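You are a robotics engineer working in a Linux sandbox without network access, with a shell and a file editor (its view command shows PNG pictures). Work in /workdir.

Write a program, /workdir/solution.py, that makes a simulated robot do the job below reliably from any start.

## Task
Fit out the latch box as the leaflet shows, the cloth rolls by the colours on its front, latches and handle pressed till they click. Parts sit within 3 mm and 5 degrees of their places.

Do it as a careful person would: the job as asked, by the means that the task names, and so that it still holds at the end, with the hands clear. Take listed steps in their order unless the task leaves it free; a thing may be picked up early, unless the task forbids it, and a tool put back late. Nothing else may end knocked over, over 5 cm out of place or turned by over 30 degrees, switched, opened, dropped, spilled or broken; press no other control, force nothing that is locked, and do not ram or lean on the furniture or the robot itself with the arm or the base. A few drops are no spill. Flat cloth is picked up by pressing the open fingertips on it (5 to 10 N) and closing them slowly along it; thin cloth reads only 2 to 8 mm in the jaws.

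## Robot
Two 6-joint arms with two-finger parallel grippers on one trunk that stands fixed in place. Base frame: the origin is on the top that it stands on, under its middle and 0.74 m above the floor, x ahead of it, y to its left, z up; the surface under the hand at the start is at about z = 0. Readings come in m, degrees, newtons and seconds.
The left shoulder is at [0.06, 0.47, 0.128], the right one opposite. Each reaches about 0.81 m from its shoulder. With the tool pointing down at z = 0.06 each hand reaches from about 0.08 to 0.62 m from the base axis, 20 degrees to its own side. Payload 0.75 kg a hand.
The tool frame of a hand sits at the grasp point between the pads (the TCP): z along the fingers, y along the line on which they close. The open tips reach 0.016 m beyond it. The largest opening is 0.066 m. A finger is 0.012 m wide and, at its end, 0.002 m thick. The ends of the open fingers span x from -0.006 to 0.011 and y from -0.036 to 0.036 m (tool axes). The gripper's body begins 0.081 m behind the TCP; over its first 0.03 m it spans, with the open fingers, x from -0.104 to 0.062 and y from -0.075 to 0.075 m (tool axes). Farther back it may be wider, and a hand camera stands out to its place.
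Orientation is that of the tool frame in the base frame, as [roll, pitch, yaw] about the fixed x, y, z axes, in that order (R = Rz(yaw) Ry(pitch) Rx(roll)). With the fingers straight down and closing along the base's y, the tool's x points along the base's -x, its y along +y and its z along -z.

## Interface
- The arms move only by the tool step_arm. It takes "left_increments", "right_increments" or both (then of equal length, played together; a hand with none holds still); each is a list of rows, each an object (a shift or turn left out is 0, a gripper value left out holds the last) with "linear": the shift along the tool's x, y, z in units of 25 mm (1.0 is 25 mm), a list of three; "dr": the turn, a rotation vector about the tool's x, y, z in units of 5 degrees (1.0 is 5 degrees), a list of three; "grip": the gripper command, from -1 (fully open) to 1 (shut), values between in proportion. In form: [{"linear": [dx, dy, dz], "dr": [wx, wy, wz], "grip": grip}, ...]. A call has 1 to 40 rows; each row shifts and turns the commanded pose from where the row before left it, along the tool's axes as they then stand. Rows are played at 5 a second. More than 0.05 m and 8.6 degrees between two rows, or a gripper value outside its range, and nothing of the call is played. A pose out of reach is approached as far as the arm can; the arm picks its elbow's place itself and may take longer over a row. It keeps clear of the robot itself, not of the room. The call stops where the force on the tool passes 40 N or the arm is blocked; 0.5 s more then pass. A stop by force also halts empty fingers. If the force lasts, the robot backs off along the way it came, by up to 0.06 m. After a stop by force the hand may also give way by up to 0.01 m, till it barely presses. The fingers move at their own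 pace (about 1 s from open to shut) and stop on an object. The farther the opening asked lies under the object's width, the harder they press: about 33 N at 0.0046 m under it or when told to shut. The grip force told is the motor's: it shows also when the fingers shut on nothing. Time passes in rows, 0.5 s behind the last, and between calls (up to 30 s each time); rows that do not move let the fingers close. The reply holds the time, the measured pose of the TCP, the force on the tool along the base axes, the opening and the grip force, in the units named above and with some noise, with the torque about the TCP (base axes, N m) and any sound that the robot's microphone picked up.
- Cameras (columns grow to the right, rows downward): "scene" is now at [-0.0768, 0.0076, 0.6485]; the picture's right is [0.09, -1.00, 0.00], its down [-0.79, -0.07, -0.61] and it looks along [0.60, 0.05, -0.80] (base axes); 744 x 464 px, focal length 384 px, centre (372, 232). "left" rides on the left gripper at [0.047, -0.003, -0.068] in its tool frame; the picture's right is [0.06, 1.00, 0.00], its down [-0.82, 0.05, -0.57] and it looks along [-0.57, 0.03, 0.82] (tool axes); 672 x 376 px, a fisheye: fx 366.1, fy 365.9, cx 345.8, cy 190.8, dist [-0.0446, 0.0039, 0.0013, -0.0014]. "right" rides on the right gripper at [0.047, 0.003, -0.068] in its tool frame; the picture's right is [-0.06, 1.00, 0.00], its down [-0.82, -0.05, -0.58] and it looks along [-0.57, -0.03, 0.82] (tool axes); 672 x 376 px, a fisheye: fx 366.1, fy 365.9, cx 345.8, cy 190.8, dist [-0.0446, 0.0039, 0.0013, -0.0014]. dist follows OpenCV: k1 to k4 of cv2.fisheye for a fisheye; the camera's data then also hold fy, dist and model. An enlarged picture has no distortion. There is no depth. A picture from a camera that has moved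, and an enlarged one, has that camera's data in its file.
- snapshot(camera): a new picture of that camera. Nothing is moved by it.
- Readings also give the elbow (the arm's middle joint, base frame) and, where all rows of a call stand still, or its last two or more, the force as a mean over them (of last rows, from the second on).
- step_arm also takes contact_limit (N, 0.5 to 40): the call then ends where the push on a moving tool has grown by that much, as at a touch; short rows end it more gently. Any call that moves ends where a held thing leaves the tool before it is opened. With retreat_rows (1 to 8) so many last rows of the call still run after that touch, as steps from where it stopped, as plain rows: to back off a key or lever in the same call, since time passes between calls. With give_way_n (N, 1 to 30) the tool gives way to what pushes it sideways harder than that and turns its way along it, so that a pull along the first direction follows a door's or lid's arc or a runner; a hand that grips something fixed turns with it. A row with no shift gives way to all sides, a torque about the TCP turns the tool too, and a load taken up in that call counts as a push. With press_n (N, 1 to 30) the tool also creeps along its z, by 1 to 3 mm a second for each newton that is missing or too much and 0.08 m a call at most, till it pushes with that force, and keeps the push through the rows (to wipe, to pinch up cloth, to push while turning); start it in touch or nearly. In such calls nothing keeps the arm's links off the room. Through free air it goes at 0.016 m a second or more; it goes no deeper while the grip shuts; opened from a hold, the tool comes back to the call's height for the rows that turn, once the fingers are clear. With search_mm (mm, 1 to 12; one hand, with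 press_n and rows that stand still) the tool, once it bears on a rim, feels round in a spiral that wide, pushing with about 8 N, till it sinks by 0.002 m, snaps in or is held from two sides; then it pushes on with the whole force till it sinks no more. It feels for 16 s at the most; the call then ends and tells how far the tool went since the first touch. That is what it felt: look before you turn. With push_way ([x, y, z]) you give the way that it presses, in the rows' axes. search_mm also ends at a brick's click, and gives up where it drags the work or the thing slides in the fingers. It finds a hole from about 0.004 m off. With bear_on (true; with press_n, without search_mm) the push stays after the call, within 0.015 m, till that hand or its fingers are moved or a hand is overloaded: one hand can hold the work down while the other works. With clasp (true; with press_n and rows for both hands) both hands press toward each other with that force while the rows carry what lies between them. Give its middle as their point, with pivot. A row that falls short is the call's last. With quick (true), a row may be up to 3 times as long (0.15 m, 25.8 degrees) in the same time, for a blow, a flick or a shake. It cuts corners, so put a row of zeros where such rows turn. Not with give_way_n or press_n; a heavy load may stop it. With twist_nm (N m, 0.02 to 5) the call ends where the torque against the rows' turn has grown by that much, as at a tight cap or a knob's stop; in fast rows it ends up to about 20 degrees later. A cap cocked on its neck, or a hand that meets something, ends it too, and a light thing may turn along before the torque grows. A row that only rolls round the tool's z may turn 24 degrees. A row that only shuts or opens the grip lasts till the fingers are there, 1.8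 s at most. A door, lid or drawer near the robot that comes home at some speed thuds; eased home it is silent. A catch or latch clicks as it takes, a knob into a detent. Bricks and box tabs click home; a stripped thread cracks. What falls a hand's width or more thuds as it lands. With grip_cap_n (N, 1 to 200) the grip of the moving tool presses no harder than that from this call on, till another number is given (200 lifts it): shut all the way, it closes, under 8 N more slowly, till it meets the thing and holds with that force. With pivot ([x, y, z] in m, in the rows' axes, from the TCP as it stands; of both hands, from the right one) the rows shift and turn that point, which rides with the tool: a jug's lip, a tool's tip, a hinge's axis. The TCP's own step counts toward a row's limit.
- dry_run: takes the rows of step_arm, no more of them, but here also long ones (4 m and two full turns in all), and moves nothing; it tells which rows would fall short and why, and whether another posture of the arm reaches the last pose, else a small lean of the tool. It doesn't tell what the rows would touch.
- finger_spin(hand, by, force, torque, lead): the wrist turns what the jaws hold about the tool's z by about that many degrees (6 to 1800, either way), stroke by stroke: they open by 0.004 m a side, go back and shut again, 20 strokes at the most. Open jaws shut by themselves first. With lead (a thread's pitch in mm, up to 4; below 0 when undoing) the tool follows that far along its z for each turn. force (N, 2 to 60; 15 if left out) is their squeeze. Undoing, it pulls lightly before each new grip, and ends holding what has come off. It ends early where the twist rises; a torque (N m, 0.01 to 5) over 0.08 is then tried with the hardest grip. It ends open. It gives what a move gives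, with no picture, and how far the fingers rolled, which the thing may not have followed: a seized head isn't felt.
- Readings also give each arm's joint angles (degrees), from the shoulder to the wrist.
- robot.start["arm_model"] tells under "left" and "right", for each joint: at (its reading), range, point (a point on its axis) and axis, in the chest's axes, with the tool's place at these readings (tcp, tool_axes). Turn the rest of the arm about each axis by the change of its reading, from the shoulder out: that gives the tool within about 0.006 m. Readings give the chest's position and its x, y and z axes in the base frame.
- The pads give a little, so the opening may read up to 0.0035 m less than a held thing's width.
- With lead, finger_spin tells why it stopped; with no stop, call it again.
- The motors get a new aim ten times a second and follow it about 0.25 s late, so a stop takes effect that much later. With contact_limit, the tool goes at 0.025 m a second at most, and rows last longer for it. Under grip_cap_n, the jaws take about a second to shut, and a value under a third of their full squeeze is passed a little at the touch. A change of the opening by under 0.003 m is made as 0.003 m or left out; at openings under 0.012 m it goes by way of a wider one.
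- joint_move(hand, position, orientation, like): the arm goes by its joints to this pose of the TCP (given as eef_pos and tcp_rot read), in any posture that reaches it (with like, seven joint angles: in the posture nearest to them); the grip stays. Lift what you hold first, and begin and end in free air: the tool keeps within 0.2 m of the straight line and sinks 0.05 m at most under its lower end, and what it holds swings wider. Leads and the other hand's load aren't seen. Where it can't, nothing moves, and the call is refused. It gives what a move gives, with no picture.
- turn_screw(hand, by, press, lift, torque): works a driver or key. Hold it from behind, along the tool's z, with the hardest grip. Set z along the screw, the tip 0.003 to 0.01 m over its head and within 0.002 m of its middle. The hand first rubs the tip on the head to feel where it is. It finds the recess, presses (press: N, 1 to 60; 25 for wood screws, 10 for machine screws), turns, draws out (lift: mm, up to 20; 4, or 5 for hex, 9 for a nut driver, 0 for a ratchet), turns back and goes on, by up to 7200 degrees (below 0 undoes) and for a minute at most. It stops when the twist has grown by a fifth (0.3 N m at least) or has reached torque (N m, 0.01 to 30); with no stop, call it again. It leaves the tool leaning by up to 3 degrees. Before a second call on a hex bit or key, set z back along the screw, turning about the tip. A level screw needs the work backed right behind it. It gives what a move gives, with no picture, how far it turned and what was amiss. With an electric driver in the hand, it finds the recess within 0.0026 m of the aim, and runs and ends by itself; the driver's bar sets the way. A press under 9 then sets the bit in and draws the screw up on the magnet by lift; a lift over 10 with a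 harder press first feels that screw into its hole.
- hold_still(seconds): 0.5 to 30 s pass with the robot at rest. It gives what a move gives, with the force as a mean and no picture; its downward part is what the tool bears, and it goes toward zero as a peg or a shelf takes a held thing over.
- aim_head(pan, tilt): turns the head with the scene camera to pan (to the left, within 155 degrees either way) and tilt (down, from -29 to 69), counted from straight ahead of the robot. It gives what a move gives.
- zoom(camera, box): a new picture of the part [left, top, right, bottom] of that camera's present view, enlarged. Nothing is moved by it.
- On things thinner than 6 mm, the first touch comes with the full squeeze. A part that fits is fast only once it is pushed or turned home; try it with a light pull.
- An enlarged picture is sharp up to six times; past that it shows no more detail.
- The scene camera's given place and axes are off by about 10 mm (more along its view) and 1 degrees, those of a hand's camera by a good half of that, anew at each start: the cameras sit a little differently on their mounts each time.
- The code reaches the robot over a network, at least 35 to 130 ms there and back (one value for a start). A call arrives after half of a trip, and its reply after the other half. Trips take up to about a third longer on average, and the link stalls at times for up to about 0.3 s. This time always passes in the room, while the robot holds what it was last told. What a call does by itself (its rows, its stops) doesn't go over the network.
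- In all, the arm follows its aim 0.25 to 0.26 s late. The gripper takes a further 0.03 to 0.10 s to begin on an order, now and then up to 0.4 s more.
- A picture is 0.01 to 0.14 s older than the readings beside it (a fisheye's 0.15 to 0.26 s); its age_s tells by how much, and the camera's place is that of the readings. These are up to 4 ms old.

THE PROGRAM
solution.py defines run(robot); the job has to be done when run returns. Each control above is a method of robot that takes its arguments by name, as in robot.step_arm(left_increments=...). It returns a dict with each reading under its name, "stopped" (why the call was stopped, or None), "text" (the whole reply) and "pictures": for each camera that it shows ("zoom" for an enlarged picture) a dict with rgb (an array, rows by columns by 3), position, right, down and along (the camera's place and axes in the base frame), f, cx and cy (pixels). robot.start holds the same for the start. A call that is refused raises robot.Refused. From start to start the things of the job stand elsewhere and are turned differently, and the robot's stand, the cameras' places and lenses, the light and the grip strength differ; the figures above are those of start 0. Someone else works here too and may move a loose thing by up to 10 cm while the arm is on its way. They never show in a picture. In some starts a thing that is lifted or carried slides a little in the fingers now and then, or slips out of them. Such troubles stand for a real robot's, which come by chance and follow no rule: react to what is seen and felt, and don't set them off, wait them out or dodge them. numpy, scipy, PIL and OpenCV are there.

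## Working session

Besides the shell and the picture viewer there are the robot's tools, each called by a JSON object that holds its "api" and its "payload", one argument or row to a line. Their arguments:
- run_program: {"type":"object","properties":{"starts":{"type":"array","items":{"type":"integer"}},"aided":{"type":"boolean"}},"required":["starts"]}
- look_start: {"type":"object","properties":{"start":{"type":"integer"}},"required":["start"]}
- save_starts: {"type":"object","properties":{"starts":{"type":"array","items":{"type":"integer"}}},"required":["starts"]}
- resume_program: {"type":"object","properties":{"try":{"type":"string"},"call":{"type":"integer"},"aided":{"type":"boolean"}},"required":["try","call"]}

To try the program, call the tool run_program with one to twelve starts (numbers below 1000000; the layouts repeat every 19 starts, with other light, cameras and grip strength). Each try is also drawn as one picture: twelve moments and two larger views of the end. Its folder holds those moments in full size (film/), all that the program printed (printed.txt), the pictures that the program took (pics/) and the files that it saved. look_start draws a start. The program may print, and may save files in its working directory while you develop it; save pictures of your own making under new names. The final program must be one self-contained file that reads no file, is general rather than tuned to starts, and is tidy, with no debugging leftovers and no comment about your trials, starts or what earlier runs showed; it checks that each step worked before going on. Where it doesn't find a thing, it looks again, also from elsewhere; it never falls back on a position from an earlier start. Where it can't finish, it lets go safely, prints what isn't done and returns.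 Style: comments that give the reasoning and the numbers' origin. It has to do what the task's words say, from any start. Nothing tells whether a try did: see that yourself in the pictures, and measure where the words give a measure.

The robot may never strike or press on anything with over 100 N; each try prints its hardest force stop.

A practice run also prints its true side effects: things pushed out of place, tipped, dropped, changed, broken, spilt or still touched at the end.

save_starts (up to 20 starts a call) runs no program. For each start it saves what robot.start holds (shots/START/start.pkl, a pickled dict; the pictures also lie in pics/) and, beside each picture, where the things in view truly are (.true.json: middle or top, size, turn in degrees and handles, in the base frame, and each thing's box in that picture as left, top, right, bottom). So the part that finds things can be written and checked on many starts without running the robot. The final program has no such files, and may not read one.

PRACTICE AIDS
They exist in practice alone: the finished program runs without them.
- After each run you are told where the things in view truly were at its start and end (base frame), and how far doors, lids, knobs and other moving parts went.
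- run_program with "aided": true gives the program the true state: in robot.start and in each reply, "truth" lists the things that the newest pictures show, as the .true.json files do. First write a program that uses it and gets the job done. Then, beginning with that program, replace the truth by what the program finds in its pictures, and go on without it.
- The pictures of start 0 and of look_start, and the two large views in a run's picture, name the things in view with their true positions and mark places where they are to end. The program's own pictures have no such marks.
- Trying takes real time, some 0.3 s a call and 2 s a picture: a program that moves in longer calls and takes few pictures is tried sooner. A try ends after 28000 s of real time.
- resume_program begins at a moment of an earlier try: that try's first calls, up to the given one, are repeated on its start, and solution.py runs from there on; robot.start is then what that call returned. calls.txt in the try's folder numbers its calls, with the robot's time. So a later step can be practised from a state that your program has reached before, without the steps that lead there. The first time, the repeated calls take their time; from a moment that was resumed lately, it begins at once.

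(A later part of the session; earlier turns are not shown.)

```bash
cd /workdir; cat src/3_vision.py
```

```text
# --------------------------------------------------------------------------------------- vision

@dataclass(eq=False)
class Body:
    """A shape at a pose. One with a doubt (the covariance of its twist) is moved by a fit."""
    shape: Shape
    pose: np.ndarray
    doubt: np.ndarray = None
    carrier: "Body" = None  # the body that it rides on
    seen: int = 0           # how many of its edge points the last fit looked for,
    match: float = 0.0      # and the share of them that it found

    def placed(self):
        return self.shape.placed(self.pose)


class View:
    """One picture, with its camera's pose and lens."""

    def __init__(self, picture):
        self.image = cv2.GaussianBlur(picture["rgb"].astype(np.float32), (0, 0), 0.7)
        self.size = np.array(self.image.shape[1::-1])
        self.focal = np.array([picture["f"], picture.get("fy", picture["f"])])
        self.centre = np.array([picture["cx"], picture["cy"]]) - 0.5
        self.fisheye = picture.get("dist") if picture.get("model") == "fisheye" else None
        axes = Rotation.from_matrix(np.c_[picture["right"], picture["down"], picture["along"]])
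        self.pose = frame(axes.as_matrix(), np.array(picture["position"]) * 1000)
        self.carrier = None
        self.robot = Shape()  # as it stood at the time, in the camera's axes
        self._edge_maps = {}

    def project(self, points):
        local = carry(inverse(self.pose), points)
        flat = local[..., :2] / np.maximum(local[..., 2:], 1.0)
        if self.fisheye is not None:
            radius = np.maximum(np.linalg.norm(flat, axis=-1, keepdims=True), 1e-9)
            angle = np.arctan(radius)
            flat = flat * angle * np.polyval([*self.fisheye[::-1], 1], angle ** 2) / radius
        return self.centre + self.focal * flat

    def shows(self, pixels, margin=3):
        return ((pixels > margin) & (pixels < self.size - 1 - margin)).all(-1)

    def hidden(self, points, shape):
        """Which points lie behind the robot or one of the shape's opaque solids."""
        eye, to_camera = self.pose[:3, 3], inverse(self.pose)
        shape = shape.solids() + self.robot.placed(self.pose)
        corners, local = carry(to_camera, shape.corners), carry(to_camera, points)
        flat, boxes = local[:, :2] / local[:, 2:], corners[..., :2] / np.maximum(corners[..., 2:], 1e-3)
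        covers = ((flat[:, None] > boxes.min(1)) & (flat[:, None] < boxes.max(1))).all(2)
        point, body = np.nonzero(covers & shape.opaque & (corners[..., 2].max(1) > 0))
        planes = shape.planes[body]
        # The solids shrink by 0.2 mm, so that they do not hide their own edges.
        height = planes[..., :3] @ eye + planes[..., 3] + 0.2
        slope = np.einsum("nkc,nc->nk", planes[..., :3], points[point] - eye) + 1e-9
        enter = np.where(slope < 0, -height / slope, 0).max(1)
        leave = np.where(slope > 0, -height / slope, 1).min(1)
        return np.isin(np.arange(len(points)), point[enter < np.minimum(leave, 1)])

    def edge_points(self, shape, screen, gap=5):
        """Points `gap` pixels apart on the visible edges, their directions and their weights."""
        a, b, first, second = shape.edges.transpose(1, 0, 2)
        sight = self.pose[:3, 3] - (a + b) / 2
        first, second = (sight * first).sum(1), (sight * second).sum(1)
        keep = np.where(shape.smooth, first * second < 0, np.maximum(first, second) > 0)
        keep &= -sight @ self.pose[:3, 2] > 15
        a, b, weight = a[keep], b[keep], shape.weight[keep]
        start, end = self.project(a), self.project(b)
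        length = np.linalg.norm(end - start, axis=1) * (self.shows(start) | self.shows(end))
        run = np.r_[0, np.cumsum(length)]
        marks = np.arange(gap / 2, run[-1], gap)
        k = np.searchsorted(run, marks) - 1
        points = a[k] + (b - a)[k] * ((marks - run[k]) / length[k])[:, None]
        keep = self.shows(self.project(points))
        keep[keep] = ~self.hidden(points[keep], screen)
        return points[keep], unit(b - a)[k[keep]], weight[k[keep]]

    def across(self, points, directions):
        """The pixels of edge points, and the unit normals of the edges there."""
        pixels = self.project(points)
        along = unit(self.project(points + 0.1 * directions) - pixels)
        return pixels, along[:, ::-1] * [-1, 1]

    def motion(self, points, pivot):
        """How the points' pixels move with a twist about the pivot (n x 2 x 6)."""
        shift = np.stack([self.project(points + step) - self.project(points - step)
                          for step in 0.05 * np.eye(3)], 2) / 0.1
        return np.concatenate([shift, np.cross((points - pivot)[:, None], shift)], 2)

    def nearest_edges(self, pixels, normals, reach):
        """For each point, the offset of the likeliest edge along its normal, and a weight."""
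        steps = np.arange(-reach - 1, reach + 1.01, 0.5)
        profile = 0
        for aside in (-2, 0, 2):
            spot = pixels + aside * normals[:, ::-1] * [1, -1]
            spot = (spot[:, None] + normals[:, None] * steps[:, None]).astype(np.float32)
            profile += cv2.remap(self.image, spot[..., 0], spot[..., 1], cv2.INTER_CUBIC,
                                 borderMode=cv2.BORDER_REPLICATE) / 3
        # Contrast is taken relative to the brightness; under some 4 % a pixel it may be grain.
        contrast = np.linalg.norm(profile[:, 2:] - profile[:, :-2], axis=2)
        contrast /= profile.mean((1, 2))[:, None] + 20
        left, middle, right, steps = contrast[:, :-2], contrast[:, 1:-1], contrast[:, 2:], steps[2:-2]
        merit = middle ** 2.25 / (middle ** 2 + 0.035 ** 2) * np.exp(-0.5 * (steps / (0.6 * reach)) ** 2)
        merit *= (middle >= left) & (middle > right)
        best = np.arange(len(pixels)), merit.argmax(1)
        left, middle, right = left[best], middle[best], right[best]
        offset = steps[best[1]] + 0.25 * (left - right) / np.minimum(left - 2 * middle + right, -1e-9)
        return np.clip(offset, -reach, reach), (merit[best] > 0) * middle ** 2 / (middle ** 2 + 0.05 ** 2)

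    def edge_strength(self, pixels, normals, scale):
        """How clearly an edge of that direction passes within about `scale` pixels (0 to 1)."""
        if scale not in self._edge_maps:
            small = cv2.resize(self.image, None, fx=1 / scale, fy=1 / scale, interpolation=cv2.INTER_AREA)
            dx, dy = (cv2.Sobel(np.log(small + 20), cv2.CV_32F, *d, scale=1 / 8) for d in ((1, 0), (0, 1)))
            xx, xy, yy = (dx * dx).sum(2), (dx * dy).sum(2), (dy * dy).sum(2)
            slope, angle = np.sqrt(xx + yy) + 1e-6, 0.5 * np.arctan2(2 * xy, xx - yy)
            ridge = slope / (slope + 0.05) * (slope / cv2.dilate(slope, np.ones((3, 3)))) ** 2
            maps = [cv2.GaussianBlur(ridge * np.cos(angle - np.float32(k * np.pi / 8)) ** 8, (0, 0), 1.0)
                    for k in range(8)]
            self._edge_maps[scale] = np.pad(2 * np.array(maps), ((0, 0), (1, 1), (1, 1)))
        maps = self._edge_maps[scale]
        way = np.rint(np.arctan2(normals[:, 1], normals[:, 0]) * 8 / np.pi).astype(int) % 8
        cell = ((pixels + 0.5) / scale + 1).astype(np.int32)
        return maps[way, np.clip(cell[..., 1], 0, maps.shape[1] - 1), np.clip(cell[..., 0], 0, maps.shape[2] - 1)]

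    def colours(self, points):
        """The logarithms of the colours at those of the points that are in the picture."""
        pixels = self.project(points)
        pixels = np.rint(pixels[self.shows(pixels)]).astype(int)
        return np.log(self.image[pixels[:, 1], pixels[:, 0]] + 5)


def square_root(covariance):
    values, vectors = np.linalg.eigh(covariance)
    return vectors * np.sqrt(np.maximum(values, 0))


class Fit:
    """Moves the doubtful bodies, and the cameras on them, till their edges lie on the pictures'."""

    PIXEL = 1.5  # an edge point's error; taken large, since neighbours err together

    def __init__(self, views, bodies):
        self.views, self.bodies = views, bodies
        self.free = [body for body in bodies if body.doubt is not None]
        self.prior = [body.pose for body in self.free]
        self.roots = [square_root(body.doubt) for body in self.free]
        self.sample()
        for k in range(len(self.free)):
            # A wide search is repeated, as the edges' motion is linear only nearby.
            width = 1.0
            while self.search(k, width) > 12:
                width *= 0.4
        for reach in (5, 4, 3, 2, 2):
            self.refine(reach)

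    def sample(self):
        """Chooses the edge points to look for, in their bodies' own frames."""
        shapes = [body.placed() for body in self.bodies]
        screen = join(shape.solids() for shape in shapes)
        self.marks = []
        for view, (body, shape) in itertools.product(self.views, zip(self.bodies, shapes)):
            points, directions, weight = view.edge_points(shape, screen)
            if len(points):
                self.marks.append((view, body, carry(inverse(body.pose), points),
                                   directions @ body.pose[:3, :3], weight))

    @staticmethod
    def rides(thing, body):
        return thing is not None and (thing is body or Fit.rides(thing.carrier, body))

    def observe(self):
        """Per view and body: pixels, normals, weights, and the motion per standard deviation."""
        for view, body, points, directions, weight in self.marks:
            points = carry(body.pose, points)
            pixels, normals = view.across(points, directions @ body.pose[:3, :3].T)
            motion = np.zeros((len(points), 2, len(self.free), 6))
            for k, mover in enumerate(self.free):
                sign = self.rides(body, mover) - self.rides(view, mover)
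                if sign:
                    motion[:, :, k] = sign * view.motion(points, mover.pose[:3, 3]) @ self.roots[k]
            yield view, body, pixels, normals, weight, motion

    def move(self, k, deviations):
        mover = self.free[k]
        pivot = at(*mover.pose[:3, 3])
        change = twisted(pivot, self.roots[k] @ deviations) @ inverse(pivot)
        for thing in self.bodies + self.views:
            if self.rides(thing, mover):
                thing.pose = change @ thing.pose
        # A carried body's expected pose goes along with its carrier.
        self.prior = [change @ pose if self.rides(body.carrier, mover) else pose
                      for body, pose in zip(self.free, self.prior)]

    def search(self, k, width, tries=1200):
        """Finds one body by a random search from coarse to fine. Gives its span in pixels."""
        def span(motion):
            return np.sqrt((motion ** 2).sum() / len(motion))

        # Edges that a body still to be found would move by much are no help.
        groups = [(view, pixels, normals, weight, motion[:, :, k] * width)
                  for view, _, pixels, normals, weight, motion in self.observe()
                  if motion[:, :, k].any() and span(motion[:, :, k + 1:]) < 8]
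        count = sum(len(group[1]) for group in groups)
        if count < 15:
            return 0
        groups = [(view, *(a[::count // 300 + 1] for a in arrays)) for view, *arrays in groups]
        motion = np.concatenate([group[4] for group in groups])
        if span(motion) < 3:
            return 0
        stiffness = np.einsum("nij,nik->jk", motion, motion) / len(motion)
        total = sum(group[3].sum() for group in groups)
        random = np.random.default_rng(0)
        guesses = np.r_[np.zeros((1, 6)), random.standard_normal((2 * tries, 6))]
        for scale in [s for s in (8, 8, 4, 4, 2, 2, 2) if s <= max(2, span(motion) / 1.5)]:
            score = -0.002 * (guesses ** 2).sum(1)
            for view, pixels, normals, weight, moves in groups:
                shifted = pixels + (guesses @ moves.reshape(-1, 6).T).reshape(len(guesses), -1, 2)
                score += view.edge_strength(shifted, normals, scale) @ weight / total
            best = guesses[np.argsort(-score)[:tries // 25]]
            scatter = np.linalg.cholesky(np.linalg.inv(stiffness * 3 / scale ** 2 + 4 * np.eye(6)))
            guesses = np.r_[best, np.repeat(best, 24, 0) + random.standard_normal((24 * len(best), 6)) @ scatter.T]
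        self.move(k, best[0] * width)
        self.sample()
        return span(motion)

    def refine(self, reach):
        """One round of robust least squares on the edges within `reach` pixels."""
        size = 6 * len(self.free)
        rows, offsets, weights, strengths, owners = [np.zeros((0, size))], [[]], [[]], [[]], []
        for view, body, pixels, normals, weight, motion in self.observe():
            offset, strength = view.nearest_edges(pixels, normals, reach)
            rows.append(np.einsum("ni,nikj->nkj", normals, motion).reshape(len(pixels), size))
            offsets.append(offset)
            weights.append(weight)
            strengths.append(strength)
            owners += [self.bodies.index(body)] * len(pixels)
        rows, offsets, weights, strengths = map(np.concatenate, (rows, offsets, weights, strengths))
        gone = np.concatenate([np.linalg.lstsq(root, twist(prior, body.pose), rcond=1e-6)[0]
                               for root, prior, body in zip(self.roots, self.prior, self.free)])
        step = np.zeros(size)
        for _ in range(4):
            trust = weights * strengths / (1 + ((offsets - rows @ step) * 4 / reach) ** 2) / self.PIXEL ** 2
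            covariance = np.linalg.inv(rows.T @ (rows * trust[:, None]) + np.eye(size))
            step = covariance @ (rows.T @ (trust * offsets) - gone)
        for k, (body, root) in enumerate(zip(self.free, self.roots)):
            own = slice(6 * k, 6 * k + 6)
            self.move(k, step[own])
            body.doubt = root @ covariance[own, own] @ root.T
        found = (np.abs(offsets - rows @ step) < 1) & (strengths > 0.3)
        for k, body in enumerate(self.bodies):
            own = np.equal(owners, k)
            body.seen = int(own.sum())
            body.match = (weights * found)[own].sum() / max(weights[own].sum(), 1e-9)
        self.match = weights @ found / max(weights.sum(), 1e-9)


def best_fit(views, bodies, body, doubts, enough=0.7):
    """Fits with ever wider doubts of one body, as a fit that starts too sure may stick at wrong edges.

    A wider doubt wins only if it explains the pictures better; a true fit finds about 0.8 of the
    edges. Gives the winner's number.
    """
    def state():
        return [dict(vars(thing)) for thing in views + bodies]

    def restore(saved):
        for thing, values in zip(views + bodies, saved):
            vars(thing).update(values)

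    start, winner, best, best_match = state(), None, None, -1
    for number, wide in enumerate(doubts):
        restore(start)
        body.doubt = wide
        match = Fit(views, bodies).match
        if match > best_match + 0.015:
            winner, best, best_match = number, state(), match
        elif best_match > enough:
            break
    restore(best)
    return winner


def outline_score(view, shape, offsets, scale, points=120):
    """How well the shape's edges, shifted by each of the offsets, lie on edges of the picture."""
    spots, directions, weight = view.edge_points(shape, shape, gap=2 * scale)
    if len(spots) < 8:
        return np.zeros(len(offsets))
    some = slice(None, None, len(spots) // points + 1)
    normals = view.across(spots[some], directions[some])[1]
    strength = view.edge_strength(view.project(spots[some] + offsets[:, None]), normals, scale)
    return strength @ weight[some] / weight[some].sum()
```

```bash
cd /workdir; cat src/5_eyes.py
```

```text
# ---------------------------------------------------------------------------- finding the things

# Sureness is the share of a part's edges times the share of its paint that the pictures show.
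LIKELY, CERTAIN = 0.5, 0.72


@dataclass(eq=False)
class Part(Body):
    kind: Kind = None
    paint: int = LIGHT
    sureness: float = 0.0
    fitted: bool = False
    clicked: bool = False
    askew: bool = False  # it rests tilted, propped on something
    misses: list = field(default_factory=list)  # poses at which a hand's camera did not find it

    @property
    def agreement(self):
        """How well its edges lay on the pictures' in the last fit: about 0.9 at its true pose."""
        return self.match / self.kind.clarity

    def doubt_about(self, pivot, shift, degrees):
        """A doubt of its pose, from that along and about the axes of another frame."""
        effect = lever(pivot[:3, 3], self.pose[:3, 3])
        return effect @ doubt(shift, degrees, pivot) @ effect.T

    def adrift(self, shift, degrees):
        return self.doubt_about(at(*carry(self.pose, self.kind.middle)), shift, degrees)

    def resting(self, shift, degrees):
        """The doubt of a part at rest. On a level floor it can only slide and turn."""
        if self.askew or self.kind.snaps and self.kind.on_box(self.pose):
            return self.adrift(shift, degrees)
        turns = 0 if self.kind.round and self.pose[2, 2] > 0.9 else degrees
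        return self.adrift([shift, shift, 0], [0, 0, turns])

    @property
    def convincing(self):
        """The sureness that ends a hunt. A small dark part's outline fits fairly well in several poses."""
        return 0.88 if self.paint == DARK else CERTAIN

    def overlaps(self, shape):
        return clearance(carry(self.pose, self.shape.skin), shape, 1) < -1.5


class Scene:
    """What is where: the kit, the loose parts and the robot, kept true by the cameras."""

    # Colours are logarithms, measured against the white table: the board's, and the latches' and handle's.
    WOOD_COLOUR, DARK_COLOUR = np.array([-0.2, -0.32, -0.54]), np.array([-1.25, -1.15, -1.0])
    # The board in thirds with a margin: each enlarged so, a millimetre is more than a pixel.
    TILES = [grid((-110, 270), (y - 175, y + 175), (0, 60)) for y in (-310, 0, 310)]
    # Where a loose part may be: on the board, or on the table within some 100 mm of it.
    FLOOR = np.array([(x, y, floor_at(x, y)) for x in range(-160, 300, 4) for y in range(-540, 541, 4)], float)

    def __init__(self, link, arms):
        self.link, self.arms = link, arms
        self.board, self.box = Body(BOARD, np.eye(4)), Body(BOX, np.eye(4))
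        self.parts, self.steps = [], leaflet_steps()
        self.whole = None       # a full picture of the scene camera, at its true pose
        self.correction = None  # from that camera's given pose to its true one
        self.paints = None
        self.changed = False    # whether the last look missed a loose part where it should be

    def loose(self):
        return [part for part in self.parts if not part.fitted]

    def lids(self):
        """The lid, if it is on the box."""
        return [part for part in self.parts if part.kind is LID and part.fitted]

    def open_places(self):
        return [[place for place in step if place.part is None] for step in self.steps]

    def target(self, place):
        """The handle goes by the lid, and a latch by the lid's and the box's slots together."""
        pose = self.box.pose @ place.pose
        for lid in self.lids():
            by_lid = min((lid.pose @ twin @ at(z=-LID_Z) @ place.pose for twin in LID.twins()),
                         key=lambda other: apart(other, pose)[1])
            pose = slid(pose, by_lid, 0.5 if place.kind is LATCH else 1)
        return pose

    def seats(self, kind):
        """The poses in which guides hold such a part: its open places and its stands."""
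        return [self.target(place) for step in self.open_places() for place in step if place.kind is kind] + kind.stands

    # ---- the cameras

    def find_kit(self):
        """Finds the board in the scene camera, and then that camera's true pose from the kit."""
        kit = BOARD + BOX
        offsets = np.array(grid(np.arange(120, 400, 8.0), np.arange(-280, 281, 8.0), [0]))
        for pan in (0, 15, -15):
            self.link.move("aim_head", pan=pan, tilt=56)
            self.link.move("hold_still", seconds=0.5)
            view = self.whole = self.link.snapshot("scene")
            given, middle = view.pose, offsets.mean(0)
            yaws = np.arange(-20, 21, 2.0)
            scores = np.array([outline_score(view, kit.placed(at(*middle, yaw)), offsets - middle, 4, 250)
                               for yaw in yaws])
            yaw, offset = np.unravel_index(scores.argmax(), scores.shape)
            self.correction = inverse(at(*offsets[offset], yaws[yaw]))
            view.pose = self.correction @ given
            self.place_camera([view], (15, 8, 25))
            if self.board.match > 0.4:
                return
        raise Stuck("the board with the box was not found")

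    def place_camera(self, views, spreads):
        """Fits the scene camera to the kit, from doubts of so many mm and a tenth as many degrees."""
        given, camera = inverse(self.correction) @ self.whole.pose, Body(Shape(), self.whole.pose)
        for view in views:
            view.carrier = camera
        self.box.doubt = doubt([0.7, 0.7, 0], [0, 0, 0.3])
        best_fit(views, [camera, self.box, self.board, self.backdrop()], camera,
                 [doubt(spread, spread / 10) for spread in spreads], enough=1)
        self.whole.pose, self.correction = camera.pose, camera.pose @ inverse(given)
        # The robot stands level on the same table, which leaves only its place and heading open.
        heading = np.arctan2(self.correction[1, 0], self.correction[0, 0]) / DEG
        for arm in self.arms:
            arm.base = at(*camera.pose[:2, 3], yaw=heading) @ at(*-given[:2, 3])

    def close_up(self, points):
        """An enlarged picture of the scene camera that holds these points, as far as it sees them."""
        pixels, size = self.whole.project(points), self.whole.size
        extent = size * np.clip((np.ptp(pixels, axis=0) / size).max(), 1 / 6, 1)
        low = np.clip((pixels.min(0) + pixels.max(0) - extent) / 2, 0, size - extent)
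        view = self.link.zoom(np.r_[low, low + extent].astype(int).tolist())
        return self.posed(view, self.correction @ view.pose)

    def posed(self, view, pose):
        robot = join(arm.limbs() + arm.gripper(arm.opening).placed(arm.pose) for arm in self.arms)
        view.pose, view.robot = pose, replace(robot, skin=robot.skin[:0]).placed(inverse(pose))
        return view

    def pictures(self, arm, points=None):
        """New pictures of the hand's camera and, where points are given, of the scene camera."""
        views = [self.posed(self.link.snapshot(arm.name), arm.pose @ arm.mount)]
        return views if points is None else views + [self.close_up(points)]

    def backdrop(self, but=()):
        """The parts, save some of them, as one body that only hides."""
        shapes = [part.placed().solids() for part in self.parts if part.pose is not None and part not in but]
        return Body(join(shapes), np.eye(4))

    def surroundings(self, *parts):
        """The kit without these parts, as a body that only hides."""
        return Body(self.backdrop(but=parts).shape + (BOARD + self.box.placed()).solids(), np.eye(4))

    def obstacles(self, arm, but):
        other = next(a for a in self.arms if a is not arm)
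        mast = cylinder(*self.whole.pose[:2, 3], 65, 0, 700)  # under the scene camera
        return (self.surroundings(but).shape + TABLE + LEAFLET + mast + arm.foot() + other.foot()).solids()

    # ---- colours

    def white(self, view):
        """The table's colour in this picture, whose exposure is its own; the board tells it too."""
        points = self.FLOOR[::11]
        points = points[(points[:, 0] < 250) & (np.abs(points[:, :2]) > [65, 160]).any(1)]
        points = points[view.shows(view.project(points))]
        points = points[~view.hidden(points, self.surroundings().shape)]
        if len(points) < 20:
            return np.log(np.percentile(view.image, 80, (0, 1)) + 5)
        return np.median(view.colours(points) - self.WOOD_COLOUR * (points[:, 2:] > 0), 0)

    def read_front(self, view):
        """Reads the five colours on the box's front, in the order of COLUMNS."""
        patches = [np.median(view.colours(grid([-HALF_WIDTH], np.arange(y - 12, y + 13, 3), (48, 51, 54))), 0)
                   for y in COLUMNS]
        self.paints = np.array([*(patches - self.white(view)), self.WOOD_COLOUR, np.zeros(3)])

    def paint_map(self, view):
        """Each pixel's nearest paint by hue and saturation; grey is light or dark."""
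        colour = np.log(cv2.GaussianBlur(view.image, (0, 0), 1) + 5) - self.white(view).astype(np.float32)
        tints = (self.paints - self.paints.mean(1, keepdims=True)).astype(np.float32)
        paint = ((tints ** 2).sum(1) - 2 * colour @ tints.T).argmin(2)
        grey = (paint == LIGHT) | (np.ptp(colour - self.DARK_COLOUR, axis=2) < 0.35)
        # What is much darker still has no hue but that of the light that the board throws on it.
        paint[colour.mean(2) < np.where(grey, 0.65, 1.6) * self.DARK_COLOUR.mean()] = DARK
        return paint

    @staticmethod
    def painted(view, paint_map, paint, points):
        pixels = view.project(points)
        column, row = np.moveaxis(np.clip(np.rint(pixels), 0, view.size - 1).astype(int), -1, 0)
        return (paint_map[row, column] == paint) & view.shows(pixels)

    # ---- finding the parts

    def candidates(self, part, rest, view, paint_map):
        """Likely poses of the part in a picture: first by its paint, then by its outline."""
        spots = self.FLOOR + [0, 0, carry(rest, part.kind.spots[0])[2]]
        keep = self.painted(view, paint_map, part.paint, spots)
        keep[keep] = ~view.hidden(spots[keep], self.surroundings(part).shape)
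        if part.paint == DARK:
            # The robot and the gaps beside the table are dark too, but wider than any part.
            ring = spots[keep, None] + np.pad(circle(0, 0, 45, 12), ((0, 0), (0, 1)))
            keep[keep] = (self.painted(view, paint_map, DARK, ring) | ~view.shows(view.project(ring))).mean(1) < 0.45
        places = self.FLOOR[keep]
        upright, found = rest[2, 2] > 0.9, []
        for yaw in [0] if upright and part.kind.round else range(0, 180 if upright else 360, 6):
            pose = at(yaw=yaw) @ rest
            pose[:2, 3] -= carry(pose, part.kind.spots[0])[:2]
            share = self.painted(view, paint_map, part.paint, places[:, None] + carry(pose, part.kind.spots))
            likely, share = places[share.mean(1) > 0.55], share.mean(1)[share.mean(1) > 0.55]
            # Within a cell of 100 mm the part looks much the same.
            cells = likely[:, :2] // 100 @ [100, 1]
            for cell in np.unique(cells):
                group = likely[cells == cell]
                score = share[cells == cell] * outline_score(
                    view, part.shape.placed(at(*group[0]) @ pose), group - group[0], 3, 60)
                found += [(score[k], at(*group[k]) @ pose) for k in np.argsort(-score)[:20]]
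        return found

    def on_floor(self, part, rests, views, maps):
        """The candidates of all the pictures, the likeliest first."""
        found = [item for rest in rests for view, paint_map in zip(views, maps)
                 for item in self.candidates(part, rest, view, paint_map)]
        return [pose for _, pose in sorted(found, key=lambda item: -item[0])]

    def judge(self, part, views, maps):
        """Notes how sure a part's pose is after a fit. Each time that it was not there counts against it."""
        spots, screen = carry(part.pose, part.kind.spots), self.surroundings(part).shape
        shown = right = 0
        for view, paint_map in zip(views, maps):
            visible = view.shows(view.project(spots)) & ~view.hidden(spots, screen)
            shown += visible.sum()
            right += self.painted(view, paint_map, part.paint, spots[visible]).sum()
        misses = sum(np.less(part.kind.apart(part.pose, pose), (8, 20)).all() for pose in part.misses)
        shares = part.agreement, right / max(shown, 3) / 0.7, part.seen / 20
        part.sureness = np.minimum(shares, 1).prod() * 0.85 ** misses

    def measure(self, part, views, maps, shift, degrees):
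        """Fits a resting part to the pictures near its pose."""
        part.doubt, part.carrier = part.resting(shift, degrees), None
        Fit(views, [part, self.surroundings(part)])
        self.judge(part, views, maps)

    def prop_up(self, part, views, maps):
        """Fits a part at any tilt. Its distance from the camera follows from its touching something."""
        supports = self.surroundings(*self.loose()).shape + TABLE
        for shift, degrees in ((3, 10), (1.5, 4)):
            self.measure(part, views, maps, shift, degrees)
            ray, skin = unit(part.pose[:3, 3] - views[0].pose[:3, 3]), carry(part.pose, part.shape.skin)
            way = next((way for way in range(-40, 40) if clearance(skin + way * ray, supports, 1) < 0), 0)
            part.pose = at(*way * ray) @ part.pose
        self.measure(part, views, maps, 0.3, 1)
        # Its low end has to be down on the floor, or on a stand's rail.
        x, y, z = min(carry(part.pose, part.shape.skin), key=lambda point: point[2])
        part.sureness *= z < floor_at(x, y) + 10

    def hunt(self, part, poses, views, maps, askew=False):
        """Tries the first few of the poses that are free for a likelier one than the part has."""
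        taken = [carry(other.pose, other.kind.spots[0])
                 for other in self.parts if other is not part and other.pose is not None]
        feet = join(arm.foot() for arm in self.arms)
        tried, best = [], (part.sureness, part.pose, part.askew)
        for pose in poses:
            if len(tried) == 6 or best[0] > part.convincing:
                break
            if (any(np.linalg.norm(carry(pose, part.kind.spots[0]) - spot) < 18 for spot in taken)
                    or any(np.less(apart(pose, other), 10).all() for other in tried)
                    or clearance(pose[None, :3, 3] + [0, 0, 10], feet) < 15):
                continue
            tried.append(pose)
            part.pose, part.askew = pose, askew
            if askew:
                self.prop_up(part, views, maps)
            else:
                self.measure(part, views, maps, 2.5, 3)
            guided = not askew and part.kind.guide_depth(part.pose)
            if part.sureness > max(best[0] + 0.03, LIKELY) and (guided or not part.overlaps(self.surroundings(part).shape)):
                best = (part.sureness, part.pose, askew)
        part.sureness, part.pose, part.askew = best

    def survey(self, views, parts):
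        """Checks these parts where they are believed to be, and hunts those that are not there."""
        maps, unsure = [self.paint_map(view) for view in views], []
        for part in parts:
            before, part.sureness = (part.pose, part.sureness), 0
            if part.pose is not None:
                self.measure(part, views, maps, 1.5, 2)
                if part.seen < 20:
                    part.pose, part.sureness = before  # it is hidden here, which says nothing new
            if part.sureness < CERTAIN:
                unsure.append(part)
        for part in unsure:
            if part.sureness < LIKELY:
                part.pose = None

        def wanted():
            return (part for part in unsure if part.sureness < part.convincing)

        for part in wanted():
            self.hunt(part, self.seats(part.kind), views, maps)
        # Standing is tried twice before lying: the parts found first explain what they hide.
        for rest in (0, 0, -1):
            for part in wanted():
                self.hunt(part, self.on_floor(part, [part.kind.rests[rest]], views, maps), views, maps)
        for part in wanted():
            self.hunt(part, self.on_floor(part, part.kind.propped(), views, maps), views, maps, askew=True)

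    def take_stock(self):
        """The first look at the kit. The parts that have stands are looked for there first."""
        views = [self.close_up(tile) for tile in self.TILES]
        self.read_front(views[1])
        stock = [*((kind, LIGHT, pose) for kind in (LONG, SHORT) for pose in kind.stands),
                 *((ROLL, paint, None) for paint in range(len(COLUMNS)) for _ in ROWS), (LID, LIGHT, LID_STAND),
                 *((kind, DARK, pose) for kind in (HANDLE, LATCH) for pose in kind.stands)]
        self.parts = [Part(kind.shape, pose, kind=kind, paint=paint) for kind, paint, pose in stock]
        self.place_camera(views, (2, 8, 20))
        self.survey(views, self.parts)
        self.place_camera(views, (2, 6))  # once more, now that it is known what the parts hide

    # ---- looking with a hand

    def look(self, arm, views, parts=()):
        """Fits the hand, the box and these parts (whose doubts are set) to the pictures.

        Gives whether the kit itself was recognised; only then the arm learns from the fit.
        """
        hand = views[0].carrier = Body(Shape(), arm.pose)
        for part in parts:
            part.carrier = hand if part is arm.load else None
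        # The box may have a little play between the board's stops.
        self.box.doubt = doubt([0.2, 0.2, 0], [0, 0, 0.08])
        box_before = self.box.pose
        # The box's own edges are faint and come in pairs, so the dividers in it are a great help.
        known = [part for part in self.parts if part.pose is not None and part not in parts
                 and (not part.fitted or part.kind in (LONG, SHORT) and not self.lids())]
        landmarks = [self.box, self.board, *(Body(part.shape, part.pose) for part in known)]
        surprises = (0, 1, 6)
        winner = best_fit(views, [hand, *landmarks, *parts, self.backdrop(but=[*parts, *known])],
                          hand, [arm.doubt(surprise) for surprise in surprises])
        seen = sum(body.seen for body in landmarks)
        recognised = seen > 100 and sum(body.seen * body.match for body in landmarks) > 0.5 * seen
        self.changed = recognised and any(body.seen > 60 and body.match < 0.2 and not part.fitted
                                          for part, body in zip(known, landmarks[2:]))
        if recognised:
            arm.learn(hand, surprises[winner])
        else:
            self.box.pose = box_before
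        # What counts for the next move is where the parts are as seen from the hand.
        for thing in (*parts, views[0]):
            thing.pose, thing.carrier = arm.pose @ inverse(hand.pose) @ thing.pose, None
        return recognised

    def sight(self, arm, views, part, doubts):
        """Finds a part by the first doubt, or by a wider one if that explains the pictures clearly better."""
        part.doubt = doubts[0]
        lids = [lid for lid in self.lids() if lid is not part]
        for lid in lids:
            lid.doubt = lid.resting(0.3, 0.1)
        self.look(arm, views, [part, *lids])
        for wider in doubts[1:]:
            trial = Body(part.shape, part.pose, wider)
            Fit(views, [trial, self.surroundings(part)])
            if trial.match > part.match + 0.08 and trial.seen > 0.7 * part.seen:
                part.pose, part.match = trial.pose, trial.match
            if part.agreement > 0.75:
                break
```

```bash
cd /workdir; cat src/6_plan.py
```

```text
# ------------------------------------------------------------------------------------- planning

APPROACH = 40.0  # the hand looks at a part from this far back along its fingers
LEANS = (0, 12, -12, 24, -24, 35, -35, 45, -45, 55, -55, 70, -70, 90, -90)


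@dataclass(eq=False)
class Hold:
    arm: Arm
    pose: np.ndarray  # of the tool, in the part's frame
    width: float

    @property
    def opening(self):
        """The fingers pass the part with 5 mm on either side."""
        return min(self.width + 10, OPEN)


@dataclass(eq=False)
class Transfer:
    """One pick and put. Both poses are turned, as the part's symmetry allows, to suit the hold."""
    hold: Hold
    source: np.ndarray
    target: np.ndarray
    cost: float


class Planner:
    RELAY = 5.0  # the cost of putting a part down on its way, in the units of an arm's effort

    def __init__(self, scene):
        self.scene = scene

    def holds(self, kind):
        """Leaning about the line on which the fingers close lengthens the reach."""
        return [Hold(arm, grip @ DOWN @ at(pitch=-lean) @ at(z=-back) @ inverse(PAD), width)
                for arm in self.scene.arms for grip, back, width in kind.grips for lean in LEANS]

    @staticmethod
    def best_twin(kind, pose, hold, obstacles, limit):
        """The cheapest way under a limit for a hold to meet a part at a pose and lift it free."""
        arm, options = hold.arm, []
        for twin in kind.twins():
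            tool = pose @ twin @ hold.pose
            if tilt(tool) < 95 and (cost := arm.effort(tool)) < limit:
                others = (tool @ at(z=-APPROACH), at(z=kind.rise(pose)) @ tool)
                options.append((max(cost, *map(arm.effort, others)), pose @ twin))
        best = (limit, None)
        for cost, turned in sorted(options, key=lambda option: option[0]):
            if cost >= best[0]:
                break
            skin = arm.gripper(hold.opening).skin
            room = min(clearance(carry(turned @ hold.pose @ at(z=-back), skin), obstacles, 5) for back in (0, 15))
            if room > 0.5:
                best = min(best, (cost + (5 - room) ** 2 / 6, turned), key=lambda option: option[0])
        return best

    def ways(self, part, pose, holds, limit=20):
        """For each of the holds that can meet the part at this pose: its cost and the turned pose."""
        obstacles = {arm: self.scene.obstacles(arm, but=part) for arm in self.scene.arms}
        ways = {hold: self.best_twin(part.kind, pose, hold, obstacles[hold.arm], limit) for hold in holds}
        return {hold: way for hold, way in ways.items() if way[1] is not None}

    @staticmethod
    def cheapest(takes, puts):
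        transfers = [Transfer(hold, takes[hold][1], puts[hold][1], takes[hold][0] + puts[hold][0])
                     for hold in takes if hold in puts]
        return min(transfers, key=lambda transfer: transfer.cost, default=Transfer(None, None, None, np.inf))

    def free(self, part, poses):
        """Those of the poses in which nothing is in the part's way."""
        others = join(other.placed() for other in self.scene.loose() if other is not part and other.pose is not None)
        others += join(arm.foot() for arm in self.scene.arms)
        return [pose for pose in poses if clearance(carry(pose, part.shape.skin), others) > 12]

    def havens(self, part):
        return self.free(part, self.scene.seats(part.kind) + part.kind.havens)

    def aside(self, arm):
        """The best pose to put the held part down in, other than the one that it is over now.

        Where the hold suits no haven, the part goes on the open floor just as it is held.
        """
        part, hold, now = arm.load, Hold(arm, inverse(arm.grip), arm.width), arm.pose @ arm.grip
        as_held = frame(now[:3, :3])
        as_held[2, 3] = -carry(as_held, part.shape.skin)[:, 2].min()
        for poses in (self.havens(part), self.free(part, laid_out(as_held, range(0, 360, 45)))):
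            ways = [way for pose in poses if np.linalg.norm((pose - now)[:2, 3]) > 15
                    for way in self.ways(part, pose, [hold]).values()]
            if ways:
                return min(ways, key=lambda way: way[0] + apart(way[1], now)[0] / 200)[1]
        raise Stuck(f"there is no room to put the {part.kind.name} down")

    def plan(self, part, target):
        """The part's next transfer: to the target, or to a haven where a better hold takes over."""
        holds = self.holds(part.kind)
        takes, puts = self.ways(part, part.pose, holds), self.ways(part, target, holds)
        if not (takes and puts):
            return None
        best = self.cheapest(takes, puts)
        total, least = best.cost, self.RELAY + sum(min(way[0] for way in ways.values()) for ways in (takes, puts))
        for haven in self.havens(part):
            if total <= least:
                break
            first = self.cheapest(takes, self.ways(part, haven, takes, min(total - least, 20)))
            if first.hold:
                second = self.cheapest(self.ways(part, haven, puts, min(total - least, 20)), puts)
                if first.cost + second.cost + self.RELAY < total:
                    best, total = first, first.cost + second.cost + self.RELAY
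        return best if best.hold else None

    def detours(self, arm, start, goal, cruise):
        """Ways that lead up, across and down, the ones nearest to the cruising height first."""
        low, high = sorted((start[2, 3], goal[2, 3]))
        heights = [*np.arange(low, high - 10, 30), *(high + np.array([0, 12, 25, 40, 60, 85, 115]))]
        heights.sort(key=lambda z: (z < cruise, abs(z - cruise)))
        line = [start] + arm.sweep(start, goal)
        bearable = max(arm.effort(start), arm.effort(goal), 1) + 4
        # The level part begins and ends over the ends of the way or, to stay in reach, further in.
        for straight, height, shares in grid((True, False), heights, ((0, 1), (0, .7), (.3, 1), (.3, .7))):
            vias = [line[round(share * (len(line) - 1))] for share in shares]
            stops = [start, *(at(z=max(height - via[2, 3], 0)) @ via for via in vias), goal]
            if max(map(arm.effort, stops[1:3])) < bearable:
                legs = zip(stops, stops[1:], (True, straight, True))
                yield [pose for a, b, line_up in legs if b is goal or sum(apart(a, b)) > 1
                       for pose in arm.sweep(a, b, line_up)]

    def route(self, arm, goal):
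        """Poses that take the tool and its load to the goal, over all that is in the way."""
        skin = arm.gripper(arm.opening).skin
        if arm.load:
            skin = np.r_[skin, carry(arm.grip, arm.load.shape.skin)]
        obstacles, ends = self.scene.obstacles(arm, but=arm.load), (arm.pose, goal)
        at_ends = [clearance(carry(pose, skin), obstacles) - 1.5 for pose in ends]
        # Loose parts may have been moved, so the way leads over the tallest if the reach allows it.
        tallest = max((carry(part.pose, part.shape.skin)[:, 2].max() for part in self.scene.loose()
                       if part.pose is not None and part is not arm.load), default=0)
        cruise = tallest + 10 + max(pose[2, 3] - carry(pose, skin)[:, 2].min() for pose in ends)
        best, least_lack = None, 8
        for poses in self.detours(arm, *ends, cruise):
            lack = 0
            for pose in poses:
                # The room asked for is 12 mm, or near an end little more than there is at that end.
                ways = [apart(pose, end)[0] for end in ends]
                asked = min(12, *np.add(at_ends, np.divide(ways, 5)))
                lack = max(lack, asked - clearance(carry(pose, skin), obstacles))
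                if lack >= least_lack or lack > max(asked - 2, 0) or min(ways) > 10 and arm.effort(pose) == np.inf:
                    break
            else:
                best, least_lack = poses, lack
                if lack == 0:
                    break
        if best is None:
            raise Setback("no clear way was found for the hand")
        return best
```

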